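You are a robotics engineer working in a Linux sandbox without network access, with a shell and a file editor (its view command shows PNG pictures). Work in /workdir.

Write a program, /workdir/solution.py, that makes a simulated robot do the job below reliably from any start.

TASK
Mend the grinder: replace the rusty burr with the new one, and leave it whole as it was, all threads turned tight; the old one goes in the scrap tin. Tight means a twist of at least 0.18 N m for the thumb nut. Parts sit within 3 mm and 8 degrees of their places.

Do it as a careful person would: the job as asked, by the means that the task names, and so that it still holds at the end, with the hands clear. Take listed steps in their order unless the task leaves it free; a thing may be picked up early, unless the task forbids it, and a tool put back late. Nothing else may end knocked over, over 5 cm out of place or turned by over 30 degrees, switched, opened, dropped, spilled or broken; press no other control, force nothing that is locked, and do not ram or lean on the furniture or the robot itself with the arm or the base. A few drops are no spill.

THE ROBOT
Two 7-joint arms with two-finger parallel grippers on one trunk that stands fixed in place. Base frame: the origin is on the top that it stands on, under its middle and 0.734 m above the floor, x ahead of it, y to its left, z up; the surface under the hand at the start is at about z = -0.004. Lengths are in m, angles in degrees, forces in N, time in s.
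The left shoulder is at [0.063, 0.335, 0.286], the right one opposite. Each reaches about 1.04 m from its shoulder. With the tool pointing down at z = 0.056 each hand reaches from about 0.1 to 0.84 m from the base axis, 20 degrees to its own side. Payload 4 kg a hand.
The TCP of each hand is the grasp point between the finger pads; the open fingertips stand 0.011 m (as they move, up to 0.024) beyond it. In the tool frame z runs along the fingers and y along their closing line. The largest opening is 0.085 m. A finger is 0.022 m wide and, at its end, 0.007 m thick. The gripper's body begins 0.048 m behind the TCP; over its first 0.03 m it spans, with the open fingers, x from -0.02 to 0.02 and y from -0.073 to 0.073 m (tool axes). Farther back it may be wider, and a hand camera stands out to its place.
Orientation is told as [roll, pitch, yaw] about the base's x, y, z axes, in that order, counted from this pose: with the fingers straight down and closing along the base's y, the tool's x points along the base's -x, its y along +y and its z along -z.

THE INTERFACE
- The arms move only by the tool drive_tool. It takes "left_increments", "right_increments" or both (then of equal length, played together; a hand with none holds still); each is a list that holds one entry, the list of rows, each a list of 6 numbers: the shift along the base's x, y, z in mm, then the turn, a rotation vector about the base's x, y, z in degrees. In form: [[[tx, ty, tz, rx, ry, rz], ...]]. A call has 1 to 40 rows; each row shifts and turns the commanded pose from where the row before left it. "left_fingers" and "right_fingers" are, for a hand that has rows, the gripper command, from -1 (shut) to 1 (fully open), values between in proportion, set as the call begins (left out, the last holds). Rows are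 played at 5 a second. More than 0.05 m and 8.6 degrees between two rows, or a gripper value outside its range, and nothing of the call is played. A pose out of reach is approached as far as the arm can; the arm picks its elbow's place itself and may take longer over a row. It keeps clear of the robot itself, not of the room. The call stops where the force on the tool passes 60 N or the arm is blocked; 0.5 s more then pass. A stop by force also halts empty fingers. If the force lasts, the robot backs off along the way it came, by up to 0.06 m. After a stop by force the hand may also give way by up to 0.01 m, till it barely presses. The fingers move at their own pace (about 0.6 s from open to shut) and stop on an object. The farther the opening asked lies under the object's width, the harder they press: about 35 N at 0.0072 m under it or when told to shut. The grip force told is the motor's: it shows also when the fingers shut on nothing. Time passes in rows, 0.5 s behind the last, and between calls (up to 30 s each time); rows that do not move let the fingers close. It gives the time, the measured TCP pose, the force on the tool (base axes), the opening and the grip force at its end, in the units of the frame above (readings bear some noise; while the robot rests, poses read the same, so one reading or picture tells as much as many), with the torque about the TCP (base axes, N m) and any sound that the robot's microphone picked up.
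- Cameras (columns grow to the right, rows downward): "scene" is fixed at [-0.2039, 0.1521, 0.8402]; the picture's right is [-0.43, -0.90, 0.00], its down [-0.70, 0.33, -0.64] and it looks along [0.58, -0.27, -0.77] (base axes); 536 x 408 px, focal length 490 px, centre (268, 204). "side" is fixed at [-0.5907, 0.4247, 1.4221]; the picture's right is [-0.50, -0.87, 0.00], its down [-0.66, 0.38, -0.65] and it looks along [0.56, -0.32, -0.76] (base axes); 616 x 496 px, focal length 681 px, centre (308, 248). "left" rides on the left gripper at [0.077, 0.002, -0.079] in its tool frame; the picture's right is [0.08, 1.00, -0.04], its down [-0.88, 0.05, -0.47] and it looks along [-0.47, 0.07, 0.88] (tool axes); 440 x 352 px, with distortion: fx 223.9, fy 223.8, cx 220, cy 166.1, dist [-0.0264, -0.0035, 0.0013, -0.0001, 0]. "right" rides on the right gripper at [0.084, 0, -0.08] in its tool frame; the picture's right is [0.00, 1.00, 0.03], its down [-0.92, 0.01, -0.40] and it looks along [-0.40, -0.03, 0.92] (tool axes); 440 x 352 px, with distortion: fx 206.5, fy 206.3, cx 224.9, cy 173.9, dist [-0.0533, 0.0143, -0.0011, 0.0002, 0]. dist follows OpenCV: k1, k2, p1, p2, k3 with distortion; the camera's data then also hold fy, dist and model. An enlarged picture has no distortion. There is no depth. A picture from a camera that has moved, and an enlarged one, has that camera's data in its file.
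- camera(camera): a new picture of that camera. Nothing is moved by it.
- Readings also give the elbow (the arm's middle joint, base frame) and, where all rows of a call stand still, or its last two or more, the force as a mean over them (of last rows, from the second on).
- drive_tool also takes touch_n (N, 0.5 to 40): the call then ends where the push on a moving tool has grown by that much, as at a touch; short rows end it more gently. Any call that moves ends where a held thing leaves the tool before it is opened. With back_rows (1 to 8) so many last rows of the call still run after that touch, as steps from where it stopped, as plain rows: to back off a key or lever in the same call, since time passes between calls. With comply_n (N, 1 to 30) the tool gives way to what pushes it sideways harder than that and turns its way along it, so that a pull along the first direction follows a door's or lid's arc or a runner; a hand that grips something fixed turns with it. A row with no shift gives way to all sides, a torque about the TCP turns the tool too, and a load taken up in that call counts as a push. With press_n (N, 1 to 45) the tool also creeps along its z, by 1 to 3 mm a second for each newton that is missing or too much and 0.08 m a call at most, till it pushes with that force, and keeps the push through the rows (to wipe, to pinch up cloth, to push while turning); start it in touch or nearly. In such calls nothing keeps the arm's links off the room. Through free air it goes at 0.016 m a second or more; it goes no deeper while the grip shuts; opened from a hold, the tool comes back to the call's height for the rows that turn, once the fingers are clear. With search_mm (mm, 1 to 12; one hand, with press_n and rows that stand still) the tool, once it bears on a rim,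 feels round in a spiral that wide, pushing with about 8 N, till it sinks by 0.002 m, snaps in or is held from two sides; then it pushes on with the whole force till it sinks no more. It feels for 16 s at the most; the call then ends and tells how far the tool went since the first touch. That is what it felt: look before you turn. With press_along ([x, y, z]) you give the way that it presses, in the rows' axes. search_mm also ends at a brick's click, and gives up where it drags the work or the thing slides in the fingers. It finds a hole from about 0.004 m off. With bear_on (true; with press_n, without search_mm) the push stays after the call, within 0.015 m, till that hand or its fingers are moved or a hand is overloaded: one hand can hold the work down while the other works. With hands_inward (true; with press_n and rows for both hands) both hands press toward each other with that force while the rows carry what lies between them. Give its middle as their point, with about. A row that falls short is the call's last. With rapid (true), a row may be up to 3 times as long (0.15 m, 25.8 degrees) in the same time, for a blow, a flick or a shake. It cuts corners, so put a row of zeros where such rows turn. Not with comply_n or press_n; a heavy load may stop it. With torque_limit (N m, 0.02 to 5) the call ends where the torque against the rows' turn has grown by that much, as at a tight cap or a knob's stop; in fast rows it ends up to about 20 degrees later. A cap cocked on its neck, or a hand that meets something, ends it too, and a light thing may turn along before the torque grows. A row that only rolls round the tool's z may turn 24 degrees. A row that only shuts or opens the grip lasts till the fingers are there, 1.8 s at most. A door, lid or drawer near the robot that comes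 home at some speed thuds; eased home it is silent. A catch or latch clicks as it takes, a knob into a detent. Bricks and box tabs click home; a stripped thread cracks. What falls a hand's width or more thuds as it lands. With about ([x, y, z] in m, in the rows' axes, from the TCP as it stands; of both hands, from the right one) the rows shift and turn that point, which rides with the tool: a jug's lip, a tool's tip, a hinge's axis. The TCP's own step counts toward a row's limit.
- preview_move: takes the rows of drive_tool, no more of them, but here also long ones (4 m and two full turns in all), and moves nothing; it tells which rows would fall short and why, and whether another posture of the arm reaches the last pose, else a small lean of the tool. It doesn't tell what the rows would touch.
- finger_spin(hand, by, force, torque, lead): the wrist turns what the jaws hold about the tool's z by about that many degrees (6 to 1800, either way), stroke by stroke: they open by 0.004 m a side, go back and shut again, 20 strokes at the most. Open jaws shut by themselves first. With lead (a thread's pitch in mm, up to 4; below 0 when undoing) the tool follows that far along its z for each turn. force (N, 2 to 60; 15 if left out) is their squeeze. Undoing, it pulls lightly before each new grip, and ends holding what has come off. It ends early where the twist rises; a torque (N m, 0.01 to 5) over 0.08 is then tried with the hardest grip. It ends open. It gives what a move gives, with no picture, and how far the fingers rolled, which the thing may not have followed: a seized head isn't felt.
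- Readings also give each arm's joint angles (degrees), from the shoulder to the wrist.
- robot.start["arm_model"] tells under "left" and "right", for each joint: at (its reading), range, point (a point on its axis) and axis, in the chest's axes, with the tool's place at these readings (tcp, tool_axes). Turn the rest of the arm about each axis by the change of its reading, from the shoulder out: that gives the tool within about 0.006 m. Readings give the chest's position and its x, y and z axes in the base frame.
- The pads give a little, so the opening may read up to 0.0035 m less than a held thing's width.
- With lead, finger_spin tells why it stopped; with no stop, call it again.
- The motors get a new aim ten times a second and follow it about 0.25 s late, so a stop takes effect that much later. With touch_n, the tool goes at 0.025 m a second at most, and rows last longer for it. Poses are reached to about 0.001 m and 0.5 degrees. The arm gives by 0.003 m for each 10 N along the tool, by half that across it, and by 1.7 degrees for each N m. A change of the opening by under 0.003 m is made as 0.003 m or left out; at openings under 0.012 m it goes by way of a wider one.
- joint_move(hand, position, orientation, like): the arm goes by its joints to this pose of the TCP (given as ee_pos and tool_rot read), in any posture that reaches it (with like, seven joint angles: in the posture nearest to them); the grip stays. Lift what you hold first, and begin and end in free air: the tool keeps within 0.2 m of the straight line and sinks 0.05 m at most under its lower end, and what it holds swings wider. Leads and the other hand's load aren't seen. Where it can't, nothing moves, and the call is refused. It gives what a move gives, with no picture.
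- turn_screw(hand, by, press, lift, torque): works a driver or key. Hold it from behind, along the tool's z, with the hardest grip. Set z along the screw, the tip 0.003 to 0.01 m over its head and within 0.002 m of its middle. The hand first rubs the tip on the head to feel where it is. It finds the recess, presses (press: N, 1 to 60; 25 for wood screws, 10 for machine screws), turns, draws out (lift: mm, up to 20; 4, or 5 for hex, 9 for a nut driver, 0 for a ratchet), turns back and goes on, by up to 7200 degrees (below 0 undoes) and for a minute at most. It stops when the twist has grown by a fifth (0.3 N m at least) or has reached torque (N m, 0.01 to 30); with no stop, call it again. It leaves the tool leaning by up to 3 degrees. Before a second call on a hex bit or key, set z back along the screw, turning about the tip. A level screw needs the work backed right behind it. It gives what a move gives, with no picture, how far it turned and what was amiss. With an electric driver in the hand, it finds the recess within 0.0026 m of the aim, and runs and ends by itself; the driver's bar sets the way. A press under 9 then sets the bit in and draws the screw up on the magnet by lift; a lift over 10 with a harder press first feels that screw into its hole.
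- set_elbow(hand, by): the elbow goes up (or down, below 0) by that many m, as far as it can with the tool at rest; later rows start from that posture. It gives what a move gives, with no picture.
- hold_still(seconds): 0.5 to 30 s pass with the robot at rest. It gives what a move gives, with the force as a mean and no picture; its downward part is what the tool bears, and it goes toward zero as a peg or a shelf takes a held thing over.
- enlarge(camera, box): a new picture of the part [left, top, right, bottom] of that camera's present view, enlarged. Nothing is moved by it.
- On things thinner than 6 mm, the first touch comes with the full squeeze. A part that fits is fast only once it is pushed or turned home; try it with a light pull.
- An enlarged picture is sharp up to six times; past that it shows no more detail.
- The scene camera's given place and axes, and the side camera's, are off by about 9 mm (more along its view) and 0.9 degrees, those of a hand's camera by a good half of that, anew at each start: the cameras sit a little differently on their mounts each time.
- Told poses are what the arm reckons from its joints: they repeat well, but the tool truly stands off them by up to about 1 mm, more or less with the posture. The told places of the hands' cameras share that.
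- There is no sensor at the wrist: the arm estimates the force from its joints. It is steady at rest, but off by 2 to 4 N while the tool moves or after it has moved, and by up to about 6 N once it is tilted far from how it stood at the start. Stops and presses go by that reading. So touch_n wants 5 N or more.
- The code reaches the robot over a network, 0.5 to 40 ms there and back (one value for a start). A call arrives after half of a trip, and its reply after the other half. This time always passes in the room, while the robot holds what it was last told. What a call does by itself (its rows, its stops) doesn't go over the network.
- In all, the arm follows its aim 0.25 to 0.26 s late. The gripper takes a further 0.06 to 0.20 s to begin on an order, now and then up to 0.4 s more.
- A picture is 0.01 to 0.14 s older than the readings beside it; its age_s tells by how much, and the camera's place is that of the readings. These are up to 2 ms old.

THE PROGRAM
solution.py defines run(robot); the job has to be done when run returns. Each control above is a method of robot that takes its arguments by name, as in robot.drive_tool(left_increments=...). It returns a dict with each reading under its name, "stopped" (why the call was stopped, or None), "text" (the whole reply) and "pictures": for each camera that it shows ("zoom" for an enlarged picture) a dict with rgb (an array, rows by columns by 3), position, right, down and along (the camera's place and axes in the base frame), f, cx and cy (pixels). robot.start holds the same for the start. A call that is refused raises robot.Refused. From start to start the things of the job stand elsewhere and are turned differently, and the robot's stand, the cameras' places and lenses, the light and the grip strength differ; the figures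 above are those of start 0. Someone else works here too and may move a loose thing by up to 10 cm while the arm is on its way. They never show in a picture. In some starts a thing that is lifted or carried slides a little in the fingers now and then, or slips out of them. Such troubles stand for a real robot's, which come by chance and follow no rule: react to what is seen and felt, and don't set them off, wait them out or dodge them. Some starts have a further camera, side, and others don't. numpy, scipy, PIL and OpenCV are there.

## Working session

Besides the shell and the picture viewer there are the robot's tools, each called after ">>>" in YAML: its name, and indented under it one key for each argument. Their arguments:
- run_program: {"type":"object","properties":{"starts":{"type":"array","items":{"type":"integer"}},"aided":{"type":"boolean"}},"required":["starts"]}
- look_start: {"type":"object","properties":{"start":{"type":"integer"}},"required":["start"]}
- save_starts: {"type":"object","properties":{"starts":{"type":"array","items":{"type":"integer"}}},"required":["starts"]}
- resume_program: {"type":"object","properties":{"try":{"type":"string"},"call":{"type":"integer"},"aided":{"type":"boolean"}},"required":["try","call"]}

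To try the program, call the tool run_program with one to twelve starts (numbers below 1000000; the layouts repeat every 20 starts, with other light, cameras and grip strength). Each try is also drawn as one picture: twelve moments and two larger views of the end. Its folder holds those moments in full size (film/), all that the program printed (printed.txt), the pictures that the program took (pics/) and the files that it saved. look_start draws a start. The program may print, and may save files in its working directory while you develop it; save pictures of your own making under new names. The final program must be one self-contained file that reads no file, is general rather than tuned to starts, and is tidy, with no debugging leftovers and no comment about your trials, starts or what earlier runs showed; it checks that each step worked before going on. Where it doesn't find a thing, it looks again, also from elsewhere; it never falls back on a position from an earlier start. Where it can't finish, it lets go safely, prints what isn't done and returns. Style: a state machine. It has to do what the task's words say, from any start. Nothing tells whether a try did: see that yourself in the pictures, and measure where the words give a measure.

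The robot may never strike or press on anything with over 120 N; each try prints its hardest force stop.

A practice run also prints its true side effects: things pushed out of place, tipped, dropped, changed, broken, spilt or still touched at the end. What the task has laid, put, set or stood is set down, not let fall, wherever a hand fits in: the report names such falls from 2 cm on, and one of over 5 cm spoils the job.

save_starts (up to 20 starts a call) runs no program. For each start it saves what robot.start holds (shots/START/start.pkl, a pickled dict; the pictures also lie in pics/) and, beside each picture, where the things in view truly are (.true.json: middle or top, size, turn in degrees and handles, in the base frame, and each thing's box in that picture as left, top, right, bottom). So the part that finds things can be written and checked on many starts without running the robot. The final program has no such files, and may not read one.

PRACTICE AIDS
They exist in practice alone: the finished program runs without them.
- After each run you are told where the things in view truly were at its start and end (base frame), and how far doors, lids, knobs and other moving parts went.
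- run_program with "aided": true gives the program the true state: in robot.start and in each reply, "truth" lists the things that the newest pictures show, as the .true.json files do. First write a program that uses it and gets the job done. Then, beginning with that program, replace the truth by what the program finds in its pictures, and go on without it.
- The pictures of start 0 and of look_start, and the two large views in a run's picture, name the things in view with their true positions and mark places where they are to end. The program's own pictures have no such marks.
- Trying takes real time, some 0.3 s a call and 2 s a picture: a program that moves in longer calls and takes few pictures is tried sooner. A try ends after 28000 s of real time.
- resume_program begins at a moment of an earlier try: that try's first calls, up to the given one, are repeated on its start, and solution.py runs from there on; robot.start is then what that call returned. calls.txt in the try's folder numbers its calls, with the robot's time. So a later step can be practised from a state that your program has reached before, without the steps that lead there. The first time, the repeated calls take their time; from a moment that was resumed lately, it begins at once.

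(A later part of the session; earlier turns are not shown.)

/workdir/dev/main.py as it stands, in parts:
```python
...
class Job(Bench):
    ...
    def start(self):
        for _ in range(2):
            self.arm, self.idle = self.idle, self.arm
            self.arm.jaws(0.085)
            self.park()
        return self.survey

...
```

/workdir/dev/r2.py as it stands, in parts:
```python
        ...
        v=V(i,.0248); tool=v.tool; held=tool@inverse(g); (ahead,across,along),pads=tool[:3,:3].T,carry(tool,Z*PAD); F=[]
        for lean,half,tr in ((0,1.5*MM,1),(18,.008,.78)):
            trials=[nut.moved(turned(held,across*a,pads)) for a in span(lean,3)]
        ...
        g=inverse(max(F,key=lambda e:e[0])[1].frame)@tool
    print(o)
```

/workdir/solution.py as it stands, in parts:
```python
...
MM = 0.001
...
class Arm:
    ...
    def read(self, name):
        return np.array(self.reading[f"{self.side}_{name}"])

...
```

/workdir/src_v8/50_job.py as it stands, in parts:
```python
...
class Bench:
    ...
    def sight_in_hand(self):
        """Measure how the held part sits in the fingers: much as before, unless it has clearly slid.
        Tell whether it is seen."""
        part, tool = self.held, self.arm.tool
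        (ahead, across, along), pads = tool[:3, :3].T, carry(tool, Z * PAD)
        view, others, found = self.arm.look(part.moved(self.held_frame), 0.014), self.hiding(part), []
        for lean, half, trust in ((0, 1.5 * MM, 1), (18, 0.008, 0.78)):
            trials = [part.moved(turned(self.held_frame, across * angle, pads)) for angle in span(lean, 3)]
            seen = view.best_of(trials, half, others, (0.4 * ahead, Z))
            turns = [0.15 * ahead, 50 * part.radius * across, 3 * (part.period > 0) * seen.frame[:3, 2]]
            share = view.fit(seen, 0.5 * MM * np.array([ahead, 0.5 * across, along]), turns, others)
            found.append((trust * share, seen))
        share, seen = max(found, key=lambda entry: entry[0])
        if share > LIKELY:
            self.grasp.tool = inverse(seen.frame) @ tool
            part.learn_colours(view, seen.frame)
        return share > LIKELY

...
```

```bash
cd /workdir && cat src/20_vision.py; cat dev/inhand.py; cat dev/hooks.py
```

```text
# ---------------------------------------------------------------- vision

LIKELY = 0.43  # the share of a part's edges that shows that it is where it is expected
DISTINCT = 0.15  # the least contrast in colour that a part has with what is round it
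SURE = 0.9  # the sum of the two that shows a part anywhere


class Body:
    """A shape at a pose and a scale."""

    def __init__(self, shape, frame, scale=1.0):
        self.shape, self.frame, self.scale = shape, frame, scale

    def local(self, points):
        return carry(inverse(self.frame), points) / self.scale

    def holds(self, points):
        points = self.local(points)
        return np.any([solid.holds(points) for solid in self.shape], 0)

    def distance(self, points):
        points = self.local(points)
        return np.min([solid.distance(points) for solid in self.shape], 0) * self.scale

    def corners(self):
        return carry(self.frame, np.vstack([solid.corners() for solid in self.shape]) * self.scale)

    @property
    def at(self):
        return self.frame[:3, 3]

    @property
    def middle(self):
        corners = self.corners()
        return (corners.min(0) + corners.max(0)) / 2

    @property
    def radius(self):
        return norm(self.corners() - self.middle).max()

    @property
    def bottom(self):
        return self.corners()[:, 2].min()

    @property
    def top(self):
        return self.corners()[:, 2].max()

    def moved(self, frame):
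        return Body(self.shape, frame, self.scale)

    def resting(self, axes):
        """The pose with these axes in which the body rests on the origin."""
        body = self.moved(pose(axes=axes))
        return pose(-np.r_[body.middle[:2], body.bottom], axes)

    def edges(self, eye, others=(), step=1.2 * MM):
        """The points and directions of the edges that an eye sees past the other bodies."""
        found = [edge for solid in self.shape for edge in solid.edges(self.local(eye), step)]
        points = carry(self.frame, np.vstack([edge[0] for edge in found]) * self.scale)
        along = np.vstack([edge[1] for edge in found]) @ self.frame[:3, :3].T
        for body in (self, *others):
            rays = points[:, None] + unit(eye - points)[:, None] * np.geomspace(0.6 * MM, 0.1, 50)[:, None]
            seen = ~body.holds(rays).any(1)
            points, along = points[seen], along[seen]
        return points, along


class View:
    """An undistorted picture.  It shares with its camera fix, the mount's correction (a shift,
    then a turn in rad), and white, the colour cast."""

    def __init__(self, picture, fix, white=1.0, fingers=()):
        self.rgb, self.f = picture["rgb"], picture["f"]
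        self.fix, self.white, self.fingers = fix, white, list(fingers)
        self.centre = np.array([picture["cx"], picture["cy"]]) - 0.5
        self.size = np.array(self.rgb.shape[1::-1])
        self.told = pose(picture["position"], np.array([picture[k] for k in ("right", "down", "along")]).T)

    @property
    def frame(self):
        return self.told @ pose(self.fix[:3], Rotation.from_rotvec(-self.fix[3:]).as_matrix())

    @property
    def eye(self):
        return self.frame[:3, 3]

    def project(self, points):
        points = carry(inverse(self.frame), points)
        return points[..., :2] / np.maximum(points[..., 2:], 1e-3) * self.f + self.centre

    def onto(self, pixels, height):
        """Where the pixels' rays meet a level plane."""
        flat = (np.asarray(pixels, float) - self.centre) / self.f
        rays = np.concatenate([flat, np.ones_like(flat[..., :1])], -1) @ self.frame[:3, :3].T
        return self.eye + rays * (height - self.eye[2]) / np.minimum(rays[..., 2:], -1e-3)

    def shows(self, pixels, border=2):
        return np.all((pixels >= border) & (pixels < self.size - 1 - border), -1)

    def normals(self, points, along):
        return unit(self.project(points + 1e-4 * along) - self.project(points))[:, ::-1] * [1, -1]

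    def sample(self, image, points):
        """The image's values where the points are seen, and which of them are in the picture."""
        pixels = self.project(points)
        u, v = np.moveaxis(np.clip(np.round(pixels), 0, self.size - 1).astype(int), -1, 0)
        return image[v, u], self.shows(pixels)

    def covered(self, bodies):
        """The mask of the pixels that these bodies take up."""
        mask = np.zeros(self.rgb.shape[:2], np.uint8)
        for body in bodies:
            for piece in (piece for solid in body.shape for piece in solid.pieces):
                corners = carry(body.frame, piece * body.scale)
                pixels = np.clip(self.project(corners), -20000, 20000).round().astype(np.int32)
                if np.all((corners - self.eye) @ self.frame[:3, 2] > 0.01):
                    cv2.fillConvexPoly(mask, cv2.convexHull(pixels), 1)
        return mask

    def free_of(self, bodies):
        """Which pixels lie well outside these bodies and the fingers."""
        return cv2.dilate(self.covered([*bodies, *self.fingers]), np.ones((9, 9))) == 0

    @property
    def colours(self):
        return cv2.blur((self.rgb / self.white).astype(np.float32), (3, 3))

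    @cached_property
    def smooth(self):
        return cv2.GaussianBlur(np.sqrt((self.rgb.astype(np.float32) + 10) * 245), (0, 0), 0.9)

    @cached_property
    def slopes(self):
        dx, dy = (cv2.Sobel(self.smooth, cv2.CV_32F, *order) for order in ((1, 0), (0, 1)))
        channel = np.hypot(dx, dy).argmax(2)[..., None]
        return [np.take_along_axis(slope, channel, 2)[..., 0] for slope in (dx, dy)]

    @cached_property
    def grain(self):
        """The slope, in grey levels a pixel, that grain and wood figure reach."""
        return max(1.2, 2.5 * np.percentile(np.hypot(*self.slopes), 35) / 8)

    @cached_property
    def edge_distance(self):
        """For each of eight directions, the pixels' distance from the nearest such edge."""
        dx, dy = self.slopes
        edge = cv2.Canny(dx.astype(np.int16), dy.astype(np.int16), 8 * self.grain, 16 * self.grain,
                         L2gradient=True) > 0
        angle = np.degrees(np.arctan2(dy, dx))
        return np.array([cv2.distanceTransform((~edge | (abs(wrap(angle - 22.5 * k, 180)) > 22)).astype(np.uint8),
                                               cv2.DIST_L2, 3) for k in range(8)])

    def match(self, body, shifts, slack, others=(), step=2.5 * MM):
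        """How well the body's edges lie on the picture's, from 0 to 1, for each shift."""
        points, along = body.edges(self.eye, [*others, *self.fingers], step)
        if len(points) < 8:
            return np.zeros(len(shifts))
        normals = self.normals(points, along)
        kind = np.round(bearing(normals.T) / 22.5).astype(int) % 8
        slack = max(1.8, slack * self.f / norm(body.frame[:3, 3] - self.eye))
        scores = []
        for some in np.array_split(shifts, len(shifts) // 4000 + 1):
            pixels = self.project(points + some[:, None])
            u, v = np.clip(np.round(pixels), 0, self.size - 1).astype(int).transpose(2, 0, 1)
            near = np.maximum(0, 1 - self.edge_distance[kind, v, u] / slack)
            scores.append((near * self.shows(pixels)).mean(1))
        return np.concatenate(scores)

    def edge_offsets(self, pixels, normals, reach):
        """The distance along each normal to the best edge, and whether there is one."""
        steps = span(reach + 1, 0.5)
        u, v = (pixels[:, None] + steps[:, None] * normals[:, None]).astype(np.float32).transpose(2, 0, 1)
        dx, dy = (cv2.remap(slope, u, v, cv2.INTER_CUBIC) / 8 for slope in self.slopes)
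        across = abs(dx * normals[:, :1] + dy * normals[:, 1:])
        before, here, after = across[:, :-2], across[:, 1:-1], across[:, 2:]
        peak = (here >= before) & (here > after) & (here > self.grain) & (here > 0.8 * np.hypot(dx, dy)[:, 1:-1])
        worth = peak * np.sqrt(here) * np.exp(-(steps[1:-1] / reach) ** 2)
        best = np.arange(len(pixels)), worth.argmax(1)
        fine = 0.25 * (after - before)[best] / np.maximum((2 * here - before - after)[best], 1e-6)
        return steps[1:-1][best[1]] + fine, peak[best] & self.shows(pixels)

    def slide(self, body, half, others=(), ways=(X, Y), rounds=6):
        """Shift the body along these ways to where its edges match best; give how well they do."""
        step = max(half / 7, 0.5 * MM)
        for _ in range(rounds):
            shifts = grid(*[span(half, step)] * len(ways)) @ np.array(ways)
            scores = self.match(body, shifts, max(1.5 * step, MM), others)
            body.frame = shifted(body.frame, shifts[scores.argmax()])
            if step < 0.7 * MM:
                break
            half, step = 2 * step, max(step / 2.5, 0.5 * MM)
        return scores.max()

    def best_of(self, bodies, half, others=(), ways=(X, Y)):
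        """The one of the bodies that slides to the best match."""
        if len(bodies) > 15 and half > 0.01:
            bodies, half = sorted(bodies, key=lambda body: -self.slide(body, half, (), ways, 1))[:6], half / 3
        return max(bodies, key=lambda body: self.slide(body, half, others, ways))

    def fit(self, body, shifts, turns=(), others=()):
        """Fit the body closely to the picture's edges; give the share of its edges that are there.

        It may move along the vectors shifts and turn about the vectors turns, by about their lengths.
        """
        freedom = np.array([[*v, 0, 0, 0] for v in shifts] + [[0, 0, 0, *np.radians(v)] for v in turns]).T
        total, share = np.zeros(freedom.shape[1]), 0.0
        blur = max(1.2, 0.35 * MM * self.f / norm(body.middle - self.eye))
        for reach in blur * np.array([4.5, 3, 3, 2, 1.6, 1.6]):
            points, along = body.edges(self.eye, [*others, *self.fingers])
            if len(points) < 12:
                return 0.0
            normals, pixels = self.normals(points, along), self.project(points)
            gaps, found = self.edge_offsets(pixels, normals, reach)
            seen, middle = carry(inverse(self.frame), points), points.mean(0)
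            pull = np.c_[normals, -(normals * seen[:, :2]).sum(1) / seen[:, 2]] * self.f / seen[:, 2:]
            pull = pull @ self.frame[:3, :3].T
            rows, gaps = np.c_[pull, np.cross(points - middle, pull)][found] @ freedom, gaps[found]
            step = np.zeros_like(total)
            for _ in range(5):
                weighted = rows.T / (1 + ((gaps - rows @ step) / (0.35 * reach)) ** 2) / blur ** 2
                step = np.linalg.solve(weighted @ rows + np.eye(len(step)), weighted @ gaps - total)
            total += step
            change = freedom @ step
            body.frame = shifted(turned(body.frame, np.degrees(change[3:]), middle), change[:3])
            share = (abs(gaps - rows @ step) < blur).sum() / max(self.shows(pixels).sum(), 0.7 * len(points))
        return share

    def tip_about(self, body, others):
        """The body, tipped and turned step by step for as long as clearly more of its edges are then seen."""
        share = self.fit(body, np.eye(3) * MM, (), others)
        while True:
            twists, found = np.array([9 * X, 9 * Y, 20 * body.frame[:3, 2]]), []
            for twist in (0 * Z, *twists, *-twists):
                trial = body.moved(turned(body.frame, twist, body.middle))
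                self.slide(trial, 0.005, others, (X, Y, 0.6 * Z))
                found.append((self.fit(trial, np.eye(3) * 0.002, np.eye(3) * 4, others), trial))
            better, trial = max(found, key=lambda entry: entry[0])
            if better < share + 0.07:
                return body, share
            body, share = trial, better


def calibrate(views, body, point, sized):
    """Correct a hand camera's mount so that all its views agree on where the body is.

    point is the best seen point of the body, in its own frame.  With sized, the body's scale
    and height are known.  Gives the views' remaining disagreement.
    """
    fix = views[0].fix
    guess = np.r_[carry(body.frame, point * body.scale), body.scale, np.zeros(6)]
    doubt = np.r_[0.1, 0.1, (0.5 * MM, 0.001) if sized else (0.02, 0.05), [6 * MM] * 3, [0.01] * 3]

    def misses(x):
        fix[:] = x[4:]
        seen = np.array([sight for _, sight in sights])
        gaps = seen - np.array([carry(inverse(view.frame), x[:3]) for view, _ in sights]) / x[3]
        depths = unit(seen) * (unit(seen) * gaps).sum(1, keepdims=True)
        return gaps - depths * (1 - body.radius / norm(seen))[:, None]

    for half in (0.025, 0.007, 0.001):
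        sights = []
        for view in views:
            seen = body.moved(body.frame)
            view.slide(seen, half, ways=(*view.frame[:3, :2].T, unit(body.middle - view.eye)))
            if view.fit(seen, np.eye(3) * 0.01, np.eye(3) * (half > 0.01)) > LIKELY:
                sights.append((view, carry(inverse(view.frame) @ seen.frame, point * body.scale) / body.scale))
        if len(sights) < max(3, len(views) - 1):
            return np.inf
        best = least_squares(lambda x: np.r_[misses(x).ravel() / (0.12 * MM), (x - guess) / doubt], guess,
                             x_scale=MM, loss="soft_l1", f_scale=2).x
        worst = norm(misses(best)).max()
        body.scale = best[3]
        body.frame = shifted(body.frame, best[:3] - carry(body.frame, point * body.scale))
    return worst
import glob,re,sys,numpy as np
np.set_printoptions(precision=1,suppress=True,linewidth=200)
R=[]
for d in sorted(glob.glob('/workdir/runs/0*_start*')):
    if int(d.split('/')[-1][:3])<int(sys.argv[1]): continue
    try: L=open(d+'/log.txt').read().split('\n')
    except: continue
    last=None
    for l in L:
        if 'STATE' in l: st=l.split()[3]
        m=re.search(r'^ *(\d+) .*fit sight_in_hand ([a-z ]+) ([\d.]+) \[(.*?)\] yaw \S+ tilt (\S+) ERR \[(.*?)\] yaw \S+ tilt\(true\) (\d+)',l)
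        if m:
            e=(int(m[1]),m[2],float(m[3]),np.array(m[4].split(),float),float(m[5]),np.array(m[6].split(),float),int(m[7]))
            if last and last[0]==e[0] and last[4]<25: R.append((d[14:].replace('start',''),st,last,e))
            last=e
for name in sorted({r[2][1] for r in R}):
    S=[r for r in R if r[2][1]==name]; g=np.array([r[3][2]-r[2][2] for r in S]); s1=np.array([r[2][2] for r in S])
    print(name,len(S),'share1 pct',np.percentile(s1,[1,5,25,50,90])*100,'gain pct',np.percentile(g,[50,90,95,99])*100,'ERR1 z',np.percentile([r[2][5][2] for r in S],[5,50,95]),'ERR2 z',np.percentile([r[3][5][2] for r in S],[5,50,95]))
    for r in S:
        if r[3][2]-r[2][2]>.085 or r[2][6]>4 and abs(r[2][4]-r[2][6])>3: print('   ',r[0],r[2][0],r[1][:5],'%.2f>%.2f'%(r[2][2],r[3][2]),r[2][5],r[3][5],'tilt %.0f>%.0f true %d'%(r[2][4],r[3][4],r[2][6]))
# ======== development hooks (not part of the final program)
import time as _time, pickle as _pickle, traceback as _tb, os as _os
np.set_printoptions(precision=1, suppress=True, linewidth=250)
_LOG=open('log.txt','w'); _T={}; _K={}; _N=[0]; _t=[0.0]; _JOB=[None]
_os.makedirs('fits',exist_ok=True); _os.makedirs('state',exist_ok=True)
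def _log(*a): print('%3d %5.0f'%(_N[0],_t[0]),*a,file=_LOG,flush=True)
class _Robot:
    def __init__(s,r): s.r=r; s.start=r.start; s.Refused=r.Refused; s.upd(r.start)
    def upd(s,o):
        for t in o.get('truth') or []: _T[t['name']]=dict(t,n=_N[0])
    def __getattr__(s,name):
        def call(**kw):
            _N[0]+=1
            try: o=getattr(s.r,name)(**kw)
            except s.Refused as e: _log('REFUSED',name,str(e)[:150]); raise
            s.upd(o); _t[0]=o.get('time',_t[0])
            if name not in ('enlarge','camera','preview_move'):
                h=kw.get('hand') or ('left' if 'left_increments' in kw else 'right')
                extra=[x for x in o['text'].split('\n') if not x.startswith(('time','left_','right_','chest','left joints','right joints'))]
                opts={k:(round(v,2) if isinstance(v,float) else v) for k,v in kw.items() if 'increments' not in k and k not in('hand','like','position','orientation')}
                _log('   .',name[:5],h[0],len(kw.get(h+'_increments',[[]])[0]),opts or '',np.array(o[h+'_ee_pos'])*1000,o[h+'_tool_rot'],'F',o[h+'_contact_force'],'Mz',o[h+'_ft_torque'][2],'w %.1f'%(o[h+'_gripper_width']*1000),o[h+'_finger_force'],'q',np.array(o[h+'_joint angles']).astype(int),extra or '')
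                if 'heard' in o['text']: _log('HEARD',extra)
            return o
        return call
_NAMES={id(NUT):['thumb nut'],id(CRANK):['grinder crank'],id(HOPPER):['brass hopper'],id(BURR):['burr','rusty burr'],id(BASE):['grinder base']}
_fit=View.fit
def _fit2(self,body,shifts,turns=(),others=()):
    import inspect
    share=_fit(self,body,shifts,turns,others); who=inspect.stack()[1].function
    if who=='calibrate': return share
    c=body.moved(pose()).corners(); mid=(c.min(0)+c.max(0))/2
    if body.shape is BASE: mid[2]=c.max(0)[2]/2
    mid=carry(body.frame,mid); names=_NAMES.get(id(body.shape),['?']); ts=[_T[n] for n in names if n in _T]; tr=''
    if ts:
        t=min(ts,key=lambda t:norm(mid-t['centre'])); tr='ERR %s yaw %.0f tilt(true) %s%s'%((mid-t['centre'])*1000,wrap(yaw_of(body.frame)-t['yaw']),t['tilt'],'' if t['n']==_N[0] else ' stale')
        if body.shape is NUT: tr+=' nutyaw %s'%t['yaw']
    _log('fit',who,names[0],'%.2f'%share,body.at*1000,'yaw %.1f tilt %.1f'%(yaw_of(body.frame),tilt_of(body.frame)),tr)
    im=np.ascontiguousarray(self.rgb[:,:,::-1]).copy()
    P,_=body.edges(self.eye,[*others,*self.fingers])
    for u in self.project(P): cv2.circle(im,tuple(np.clip(np.round(u*16),-1e6,1e6).astype(int).tolist()),10,(0,255,0),-1,cv2.LINE_AA,4)
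    cv2.putText(im,'%d %s %.2f'%(_N[0],who,share),(4,16),0,.5,(255,255,0),1); _K[_N[0]]=k=_K.get(_N[0],-1)+1; tag='%03d'%_N[0]+('_%d'%k if k else ''); cv2.imwrite('fits/%s.jpg'%tag,im)
    _pickle.dump(dict(frame=body.frame,scale=body.scale,name=names[0],fix=self.fix.copy(),tool=_JOB[0].arm.tool,opening=_JOB[0].arm.opening,who=who,truth=dict(_T)),open('fits/%s.pkl'%tag,'wb'))
    return share
View.fit=_fit2
_cal=calibrate
def calibrate(views,body,point,sized):
    w=_cal(views,body,point,sized); _log('CAL',len(views),'worst %.2f'%(w*1000),'fix',views[0].fix[:3]*1000,np.degrees(views[0].fix[3:]),'at',body.at*1000,'s %.4f'%body.scale); return w
_SHAPES=dict(NUT=NUT,CRANK=CRANK,HOPPER=HOPPER,BURR=BURR,BASE=BASE,CASE=CASE,LEAFLET=LEAFLET,STAND=STAND)
class _P(_pickle.Pickler):
    def persistent_id(s,o):
        if isinstance(o,_Robot): return 'robot'
        for k,v in _SHAPES.items():
            if o is v: return k
        if isinstance(o,type) and o.__name__ in ('Job','Tin','Crank','Limb','Grasp','Arm','Part','Body','View','Bar','Lathe'): return o.__name__
def _wrap_state(name):
    f=getattr(Job,name)
    def g(self,*a):
        if len(self.steps)!=_STEP[0]: _STEP[:]=len(self.steps),_N[0]
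        if (_N[0]-_STEP[1]>450+130*(_STEP[0] in (8,1)) or _N[0]>1300 or 'end7' in _MODE and _N[0]>420) and name!='give_up': self.setbacks=99
        _log('STATE',name,self.steps[0][0].name if self.steps else '',self.arm.side,'cpu %.0f'%_time.process_time())
        if self.tin: self.tin.colour; self.tin.view=None
        v,self.views=self.views,[]; _P(open('state/%03d_%s.pkl'%(_N[0],name),'wb')).dump(self); self.views=v
        try: return f(self,*a)
        except Exception as e: _log('TROUBLE',name,repr(e),[(x.name,x.lineno) for x in _tb.extract_tb(e.__traceback__)][1:]); raise
    setattr(Job,name,g)
for _n in 'start survey measure approach search grip unscrew lift set_down mount screw_on tighten check recover finish give_up postpone start_thread tip_out'.split():
    if hasattr(Job,_n): _wrap_state(_n)
_MODE=open('/workdir/dev/mode.txt').read().split(); _rng=np.random.default_rng(); _dropped=set()
_travel=Bench.travel
_WHEN=[m for m in _MODE if m.isdigit()]
for _m in _MODE:
    if _m.startswith('pick'): _WHEN=list(_rng.choice(_WHEN,int(_m[4:]),replace=False))
class _Cap(BaseException): pass
_STEP=[8,0]
def _travel2(self,goal):
    if 'drop' in _MODE and self.held and len(self.steps) not in _dropped and str(len(self.steps)) in _WHEN:
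        _dropped.add(len(self.steps)); arm=self.arm; path=arm.route(arm.aim,goal,self.obstacles(),self.load())
        if 'low' in _MODE:
            f=self.reach_free_spot(False); g=shifted(f@self.grasp.tool,Z*.06); _travel(self,g)
            ax=g[:3,0] if self.held is self.crank else g[:3,1]; a=_rng.uniform(50,62)*(1 if self.held.pitch==0 else -1)
            arm.follow(straight(arm.aim,turned(g,ax*a,g[:3,3])))
        elif 'tinside' in _MODE:
            h=self.tin.shape[0].high[:2]; k=_rng.integers(2); p=_rng.uniform(-1,1,2)*h; p[k]=_rng.choice([-1,1])*(h[k]+_rng.choice([-1,1,1])*_rng.uniform(.012,.02))
            f,m=self.best_put(carry(self.tin.frame,[*p,.034]),'tin')
            if m<=0 or not self.reach(f@self.grasp.tool): _dropped.discard(len(self.steps)); return _travel(self,goal)
        elif 'stand' in _MODE:
            for _ in range(30):
                a=_rng.uniform(-85,30)*arm.mirror[1]; at=turn(Z,a)@[_rng.uniform(.068,.085),0,self.table+.026]
                T=[tool_pose(at,y,p,PAD) for y in range(0,360,15) for p in (-30,20,35)]; m=arm.merit(T,.03,.045,self.obstacles())
                if m.max()>0 and self.reach(shifted(T[m.argmax()],Z*.03)): arm.move(T[m.argmax()]); break
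            else: _dropped.discard(len(self.steps)); return _travel(self,goal)
        elif 'hop' in _MODE:
            a=_rng.uniform(0,360); arm.follow(straight(arm.aim,shifted(arm.aim,turn(Z,a)[:,0]*_rng.uniform(.02,.03))))
        else:
            arm.follow(path[:_rng.integers(1,min(len(path),12))]); arm.follow(straight(arm.aim,turned(arm.aim,np.r_[_rng.normal(size=2)*7,0],arm.aim[:3,3])))
        if 'stand' in _MODE: arm.jaws(.045); arm.rise(.03)
        else: arm.jaws(.06)
        arm.jaws(0); raise Trouble('TEST DROP')
    _travel(self,goal)
Bench.travel=_travel2
_cl=Bench.correct_lie
def _cl2(self,part):
    before=tilt_of(part.frame); r=_cl(self,part); t=_T.get({'crank':'grinder crank','hopper':'brass hopper','new burr':'burr'}.get(part.name,part.name),{})
    if part.doubtful and part.place!='grinder': _log('REVIEW',part.name,'changed' if r else 'kept','%.0f -> %.0f'%(before,tilt_of(part.frame)),'true',t.get('tilt'))
    return r
Bench.correct_lie=_cl2
_fl=Bench.find_loose
def _fl2(self,part):
    r=_fl(self,part)
    if r and 'confuse' in _MODE and part is self.nut and _rng.uniform()<.6:
        b=part.moved(turned(part.frame,unit(np.cross(part.frame[:3,2],Z+.01*X))*180,part.middle)); part.settle(shifted(b.frame,Z*(part.bottom-b.bottom))); _log('CONFUSED')
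    return r
Bench.find_loose=_fl2
_meas=Job.measure
def _meas2(self):
    s=_meas(self); L=[b for b in self.known if b.shape is LEAFLET]; e=lambda b,n,k='centre': round(1000*norm((b.middle-_T[n][k])[:2])) if n in _T else '?'
    _log('FRONT tin',e(self.tin,'scrap','top'),np.array(self.tin.colour),'leaflet',[(e(b,'grinder leaflet'),round(wrap(yaw_of(b.frame)-_T['grinder leaflet']['yaw']))) for b in L],'burr',self.new.place,e(self.new,'burr'),'crank',round(wrap(self.crank.seat_yaw-_T['grinder crank']['yaw'])),'hopper',round(wrap(self.hopper.seat_yaw-_T['brass hopper']['yaw'],120)),'table %.1f'%(1000*(self.table-_T['grinder base']['foot_top_z'][0])),'setbacks',self.setbacks)
    return None if 'endm' in _MODE else s
Job.measure=_meas2
_next=Job.next_step
def _next2(self):
    s=_next(self)
    if 'again' in _MODE and len(self.steps)==7 and not self.missing and norm(self.nut.at[:2])<.11: _MODE.remove('again'); self.steps.insert(0,(self.nut,'table'))
    return None if 'end%d'%len(self.steps) in _MODE and not self.missing else s
Job.next_step=_next2
def run(robot):
    r=_Robot(robot); t0=_time.time(); res='/workdir/dev/resume.txt'
    if 'arm_model' not in robot.start or robot.start.get('time',1)>0.5:
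        path=open(res).read().strip()
        class U(_pickle.Unpickler):
            def persistent_load(s,k): return r if k=='robot' else globals()[k]
        job=U(open(path,'rb')).load(); n,name=_os.path.basename(path)[:-4].split('_',1); _N[0]=int(n); job.start=getattr(job,name); job.known[0]=Limb(STAND,pose()); job.visited=[]; job.setbacks=job.effort=0
    else: job=Job(r)
    _JOB[0]=job
    if 'start' in job.__dict__:
        first=job.__dict__.pop('start'); Job.start=lambda self:first
    import builtins; globals()["print"]=lambda *a,**k: builtins.print(*a,**k) if k or a[0]!="Setback:" else None
    job.run(); _log('END real %.0f'%(_time.time()-t0))
```

```bash
cd /workdir/dev && python inhand.py 20 | sed -n '/^thumb/,$p'; cat > /tmp/b.py <<'E'
import glob,re,collections
C=collections.Counter()
for d in sorted(glob.glob('/workdir/runs/0*_start*')):
    if int(d.split('/')[-1][:3])<39: continue
    try: L=[l.split() for l in open(d+'/calls.txt')]
    except: continue
    T=[float(l[1]) for l in L]; K=''.join('E' if l[3]=='enlarge' else 'd' if l[3]=='drive_tool' else 'x' for l in L)
    for m in re.finditer('(?=EddEddddddE)',K):
        i=m.start()+3; D=[round(T[j]-T[j-1],1) for j in range(i+1,i+7)]
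        if D[2]>2.0: print(d[14:],D)
E
python /tmp/b.py | awk '{print}' | sort -k4,4 | awk '{printf "%s  ", $0; if (NR%3==0) print ""}'
```

```text
thumb nut 328 share1 pct [60.3 67.  74.  78.  83. ] gain pct [ 0.   5.   8.6 15.5] ERR1 z [-1.3  0.1  1.4] ERR2 z [-4.  -0.3  2.2]
    023_14 93 lift 0.30>0.84 [ 1.2 -0.9  4.1] [ 0.1 -0.4 -0.9] tilt 0>0 true 0
    025_25 386 lift 0.73>0.82 [-0.1 -0.1 -0.9] [-0.4  0.6 -1.7] tilt 0>6 true 0
    026_34 249 set_d 0.76>0.85 [ 0.1 -0.1  0.5] [ 0.1 -0.   0.2] tilt 25>28 true 25
    026_35 166 lift 0.62>0.76 [-1.8  1.4 -1.7] [ 0.7  0.6 -2.4] tilt 0>6 true 0
    028_54 378 lift 0.93>0.93 [-0.   2.1 -2.4] [ 0.   2.3 -2.7] tilt 0>0 true 180
    028_54 383 mount 0.94>0.95 [-1.3 -0.9 -2.6] [-1.4 -1.3 -3.1] tilt 0>0 true 179
    028_62 122 lift 0.73>0.85 [-0.5 -0.1 -0.5] [-0.8  0.3 -1. ] tilt 0>6 true 0
    028_62 124 set_d 0.83>0.84 [-0.7 -0.1 -0.5] [-0.7 -0.2 -0.6] tilt 0>0 true 6
    037_2003 148 set_d 0.78>0.88 [ 0.7  0.4 -0.6] [ 1.8  0.9 -2.3] tilt 0>6 true 0
    037_2006 134 lift 0.73>0.84 [ 0.1  0.4 -0.8] [ 0.9 -0.4  0.3] tilt 1>0 true 1
    037_2019 125 set_d 0.81>0.95 [ 0.2 -0.9  0.7] [-0.7 -1.4 -1. ] tilt 0>6 true 0
    038_2029 251 set_d 0.60>0.85 [-0.7 -1.5  3.1] [-0.9 -1.1  1.3] tilt 25>27 true 24
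    040_2040 163 set_d 0.82>0.92 [ 0.  -0.2  1.3] [-0.3 -0.1 -0.7] tilt 24>24 true 156
    040_2040 527 set_d 0.68>0.77 [0.2 0.5 1.4] [ 0.1  0.2 -2.2] tilt 24>30 true 26
    040_2052 123 lift 0.66>0.76 [ 1.1 -0.5 -0.4] [ 2.9 -0.2 -4. ] tilt 1>6 true 0
    041_2060 134 lift 0.71>0.80 [ 0.1 -0.1  0.5] [-0.8  0.7 -1.9] tilt 0>6 true 0
    041_2073 126 set_d 0.73>0.83 [ 0.  -1.  -0.1] [-0.4 -0.7  0.6] tilt 0>3 true 0
    043_2061 156 set_d 0.56>0.73 [0.5 0.3 0.6] [0.6 0.5 0.5] tilt 0>3 true 1
    043_2077 159 set_d 0.63>0.79 [ 0.3 -0.8  0.5] [-1.3  0.3 -0.9] tilt 1>6 true 1
    044_2086 714 mount 0.67>0.79 [-0.  -1.  -1.5] [-1.5 -1.8 -4.2] tilt 0>3 true 1
044_start2085 [17.1, 2.5, 2.1, 2.1, 2.2, 1.9]  047_start3109 [8.6, 2.2, 2.1, 1.9, 1.9, 1.9]  039_start1018 [1.6, 1.8, 3.3, 1.2, 1.1, 1.6]  
044_start2085 [1.7, 1.7, 3.3, 1.8, 1.1, 1.7]  045_start1025 [1.5, 1.5, 3.3, 1.5, 1.1, 1.8]  046_start1038 [1.6, 1.8, 3.3, 0.9, 1.1, 1.7]  
047_start3105 [1.5, 1.8, 3.3, 1.0, 1.1, 1.8]  048_start3118 [1.5, 1.8, 3.3, 1.5, 1.1, 1.8]  048_start3125 [1.6, 1.6, 3.3, 1.2, 1.3, 1.7]  
050_start3125 [1.6, 1.8, 3.3, 1.6, 1.1, 1.8]  044_start2098 [1.6, 1.6, 3.4, 1.3, 1.2, 1.6]  039_start1011 [1.6, 1.8, 5.9, 1.0, 1.3, 3.2]  
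039_start1012 [1.5, 1.6, 5.9, 1.1, 1.3, 3.5]  039_start1013 [1.5, 1.5, 5.9, 1.1, 1.3, 3.4]  039_start1015 [1.6, 1.5, 5.9, 1.6, 1.3, 3.2]  
039_start1016 [1.5, 1.6, 5.9, 1.3, 1.3, 3.2]  039_start1019 [1.6, 1.7, 5.9, 0.9, 1.3, 3.5]  040_start2041 [1.5, 1.6, 5.9, 1.3, 1.4, 3.4]  
040_start2044 [1.6, 1.9, 5.9, 1.1, 1.2, 3.4]  040_start2052 [1.6, 1.6, 5.9, 0.9, 1.3, 3.5]  040_start2059 [1.6, 1.6, 5.9, 0.9, 1.4, 3.3]  
044_start2086 [1.6, 1.5, 5.9, 1.5, 1.3, 3.1]  044_start2091 [1.5, 1.6, 5.9, 0.9, 1.3, 3.2]  044_start2093 [1.6, 1.6, 5.9, 1.4, 1.3, 3.7]  
044_start2096 [1.5, 1.7, 5.9, 0.9, 1.3, 3.3]  045_start1022 [1.5, 1.8, 5.9, 1.3, 1.3, 3.5]  045_start1023 [1.5, 1.6, 5.9, 0.9, 1.3, 3.7]  
045_start1024 [1.5, 1.8, 5.9, 1.0, 1.3, 3.2]  045_start1026 [1.5, 1.5, 5.9, 1.5, 1.3, 3.3]  045_start1028 [1.6, 1.7, 5.9, 1.0, 1.3, 3.5]  
045_start1029 [1.5, 1.7, 5.9, 0.9, 1.3, 3.4]  045_start1030 [1.5, 1.5, 5.9, 1.3, 1.4, 3.6]  045_start1032 [1.6, 1.8, 5.9, 1.3, 1.4, 3.5]  
045_start1033 [1.5, 1.6, 5.9, 1.3, 1.4, 3.4]  046_start1034 [1.5, 1.8, 5.9, 0.9, 1.3, 3.7]  046_start1036 [1.5, 1.6, 5.9, 1.2, 1.3, 3.3]  
046_start1041 [1.5, 1.7, 5.9, 0.9, 1.3, 3.3]  046_start1050 [1.5, 1.8, 5.9, 1.1, 1.4, 3.6]  046_start1052 [1.5, 1.6, 5.9, 1.4, 1.3, 3.5]  
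047_start3104 [1.5, 1.9, 5.9, 1.1, 1.4, 3.3]  047_start3106 [1.5, 1.6, 5.9, 1.0, 1.3, 3.2]  047_start3107 [1.5, 1.9, 5.9, 1.1, 1.3, 3.6]  
047_start3108 [1.6, 1.6, 5.9, 1.0, 1.3, 3.6]  047_start3111 [1.5, 1.8, 5.9, 1.0, 1.3, 3.2]  048_start3112 [1.5, 1.7, 5.9, 0.9, 1.3, 3.4]  
048_start3115 [1.5, 1.4, 5.9, 0.9, 1.3, 3.2]  048_start3119 [1.6, 1.7, 5.9, 0.9, 1.3, 3.3]  048_start3122 [1.5, 1.9, 5.9, 0.9, 1.3, 3.7]  
048_start3128 [1.6, 1.9, 5.9, 0.9, 1.3, 3.5]  050_start3117 [1.5, 1.6, 5.9, 1.3, 1.3, 3.3]  039_start1020 [1.6, 1.6, 6.0, 0.9, 1.3, 3.2]  
039_start1021 [1.6, 1.5, 6.0, 0.9, 1.4, 3.3]  040_start2040 [1.6, 1.5, 6.0, 1.1, 1.4, 3.3]  040_start2047 [1.5, 1.8, 6.0, 0.9, 1.3, 3.5]  
044_start2082 [1.6, 1.9, 6.0, 0.9, 1.3, 3.4]  045_start1027 [1.5, 1.7, 6.0, 1.3, 1.3, 3.5]  045_start1031 [1.5, 1.7, 6.0, 1.1, 1.3, 3.3]  
046_start1051 [1.5, 1.8, 6.0, 0.9, 1.3, 3.3]  047_start3100 [1.5, 1.7, 6.0, 0.9, 1.3, 3.1]  047_start3101 [1.5, 1.7, 6.0, 0.9, 1.3, 3.2]  
047_start3102 [1.5, 1.7, 6.0, 1.3, 1.3, 3.5]  048_start3113 [1.5, 1.7, 6.0, 0.9, 1.3, 3.1]  048_start3116 [1.6, 1.5, 6.0, 1.1, 1.4, 3.3]  
048_start3131 [1.6, 1.7, 6.0, 0.9, 1.4, 3.3]  044_start2088 [1.6, 1.7, 6.1, 1.1, 1.1, 3.3]  046_start1035 [1.5, 1.7, 6.1, 0.9, 1.2, 3.2]  
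046_start1057 [1.6, 1.8, 6.1, 1.1, 1.1, 3.5]  048_start3117 [1.4, 1.7, 6.1, 1.4, 1.1, 3.2]  
```

```bash
cd /workdir && python - <<'E'
p='src/50_job.py'; s=open(p).read()
a='''        for lean, half, trust in ((0, 1.5 * MM, 1), (18, 0.008, 0.78)):
'''
b='''        slid = 0.55 if part is self.nut else 0.78  # the nut is so round that wrong poses fit it fairly well
        for lean, half, trust in ((0, 1.5 * MM, 1), (18, 0.008, slid)):
'''
assert s.count(a)==1; open(p,'w').write(s.replace(a,b))
E
python dev/build.py final && diff solution.py solution_047.py; cd dev && sed 's/(18,.008,.78)/(18,.008,.55)/; s/    print(o)/    print(o, "-> tilt %.1f"%tilt_of(tool@inverse(g)), inverse(g)[:3,3]*1000)/' r2.py > r3.py && python r3.py; awk 'length>120' ../solution.py | wc -l
```

```text
1521,1522c1521
<         slid = 0.55 if part is self.nut else 0.78  # the nut is so round that wrong poses fit it fairly well
<         for lean, half, trust in ((0, 1.5 * MM, 1), (18, 0.008, slid)):
---
>         for lean, half, trust in ((0, 1.5 * MM, 1), (18, 0.008, 0.78)):
0.0001470437751035832 [ 54.72 193.96  77.5 ] 0.998629633988982 [ 5.74 -2.12 -8.59 -4.22  3.7   4.14]
table -0.00738324333759903
0.8803418803418803 [255.01  34.47  -7.31]
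 | 0.58 [ 0.17 -0.63 27.5 ] t0.0 | 0.58 [ 0.17 -0.63 27.5 ] t0.0 -> tilt 0.0 [ 0.18 -0.62 27.51]
 | 0.58 [ 1.23 -0.57 26.11] t0.0 | 0.60 [ 0.13 -0.62 26.92] t2.6 -> tilt 0.0 [ 1.24 -0.56 26.12]
 | 0.65 [ 0.5  -0.39 27.22] t0.0 | 0.65 [ 0.5  -0.39 27.22] t0.0 -> tilt 0.0 [ 0.51 -0.38 27.24]
 | 0.59 [ 0.13 -0.71 27.57] t0.0 | 0.59 [ 0.13 -0.71 27.57] t0.0 -> tilt 0.0 [ 0.14 -0.7  27.58]
 | 0.62 [ 0.04 -0.61 27.11] t0.0 | 0.72 [-0.74 -0.86 30.46] t5.4 -> tilt 0.0 [ 0.05 -0.6  27.12]
 | 0.56 [ 0.16 -0.43 27.36] t0.0 | 0.56 [ 0.16 -0.43 27.36] t0.0 -> tilt 0.0 [ 0.17 -0.42 27.37]
 | 0.64 [ 1.02 -0.36 26.64] t0.0 | 0.63 [ 0.01 -0.46 27.37] t2.6 -> tilt 0.0 [ 1.03 -0.35 26.65]
 | 0.66 [ 0.46 -0.69 26.79] t0.0 | 0.66 [ 0.46 -0.69 26.79] t0.0 -> tilt 0.0 [ 0.46 -0.68 26.8 ]
 | 0.63 [ 0.95 -0.56 26.32] t0.0 | 0.63 [ 0.95 -0.56 26.32] t0.0 -> tilt 0.0 [ 0.96 -0.55 26.33]
 | 0.57 [ 0.12 -0.54 27.11] t0.0 | 0.57 [ 0.12 -0.54 27.11] t0.0 -> tilt 0.0 [ 0.13 -0.53 27.12]
 | 0.65 [ 0.84 -0.32 26.75] t0.0 | 0.65 [ 0.84 -0.32 26.75] t0.0 -> tilt 0.0 [ 0.85 -0.31 26.76]
 | 0.59 [-0.   -0.87 27.77] t0.0 | 0.72 [ 0.64 -1.03 30.16] t8.1 -> tilt 0.0 [ 0.   -0.86 27.78]
 | 0.66 [ 0.6  -0.55 27.18] t0.0 | 0.66 [ 0.6  -0.55 27.18] t0.0 -> tilt 0.0 [ 0.61 -0.54 27.19]
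 | 0.65 [ 0.75 -0.59 26.85] t0.0 | 0.65 [ 0.75 -0.59 26.85] t0.0 -> tilt 0.0 [ 0.76 -0.58 26.86]
 | 0.63 [ 0.23 -0.53 27.38] t0.0 | 0.63 [ 0.23 -0.53 27.38] t0.0 -> tilt 0.0 [ 0.24 -0.52 27.39]
 | 0.63 [ 0.48 -0.62 27.17] t0.0 | 0.63 [ 0.58 -0.63 27.05] t0.0 -> tilt 0.0 [ 0.48 -0.61 27.18]
 | 0.61 [ 1.17 -0.68 26.52] t0.0 | 0.61 [ 1.17 -0.68 26.52] t0.0 -> tilt 0.0 [ 1.18 -0.68 26.53]
 | 0.59 [ 0.28 -0.73 27.44] t0.0 | 0.61 [ 0.03 -0.76 27.71] t0.0 -> tilt 0.0 [ 0.29 -0.72 27.45]
 | 0.61 [ 0.6  -0.52 26.81] t0.0 | 0.61 [ 0.6  -0.52 26.81] t0.0 -> tilt 0.0 [ 0.6  -0.51 26.82]
 | 0.65 [ 0.49 -0.76 27.02] t0.0 | 0.62 [ 0.91 -0.72 26.58] t0.0 -> tilt 0.0 [ 0.5  -0.75 27.03]
 | 0.62 [ 0.68 -0.73 27.15] t0.0 | 0.62 [ 0.68 -0.73 27.15] t0.0 -> tilt 0.0 [ 0.69 -0.72 27.16]
 | 0.46 [-1.43 -0.2  29.67] t0.0 | 0.60 [ 4.21  0.2  24.09] t5.5 -> tilt 0.0 [-1.42 -0.2  29.68]
 | 0.63 [ 0.12 -0.41 27.73] t0.0 | 0.63 [ 0.12 -0.41 27.73] t0.0 -> tilt 0.0 [ 0.13 -0.4  27.75]
 | 0.66 [-0.25 -0.56 28.31] t0.0 | 0.61 [-0.2  -0.38 27.35] t2.8 -> tilt 0.0 [-0.24 -0.55 28.32]
0
```

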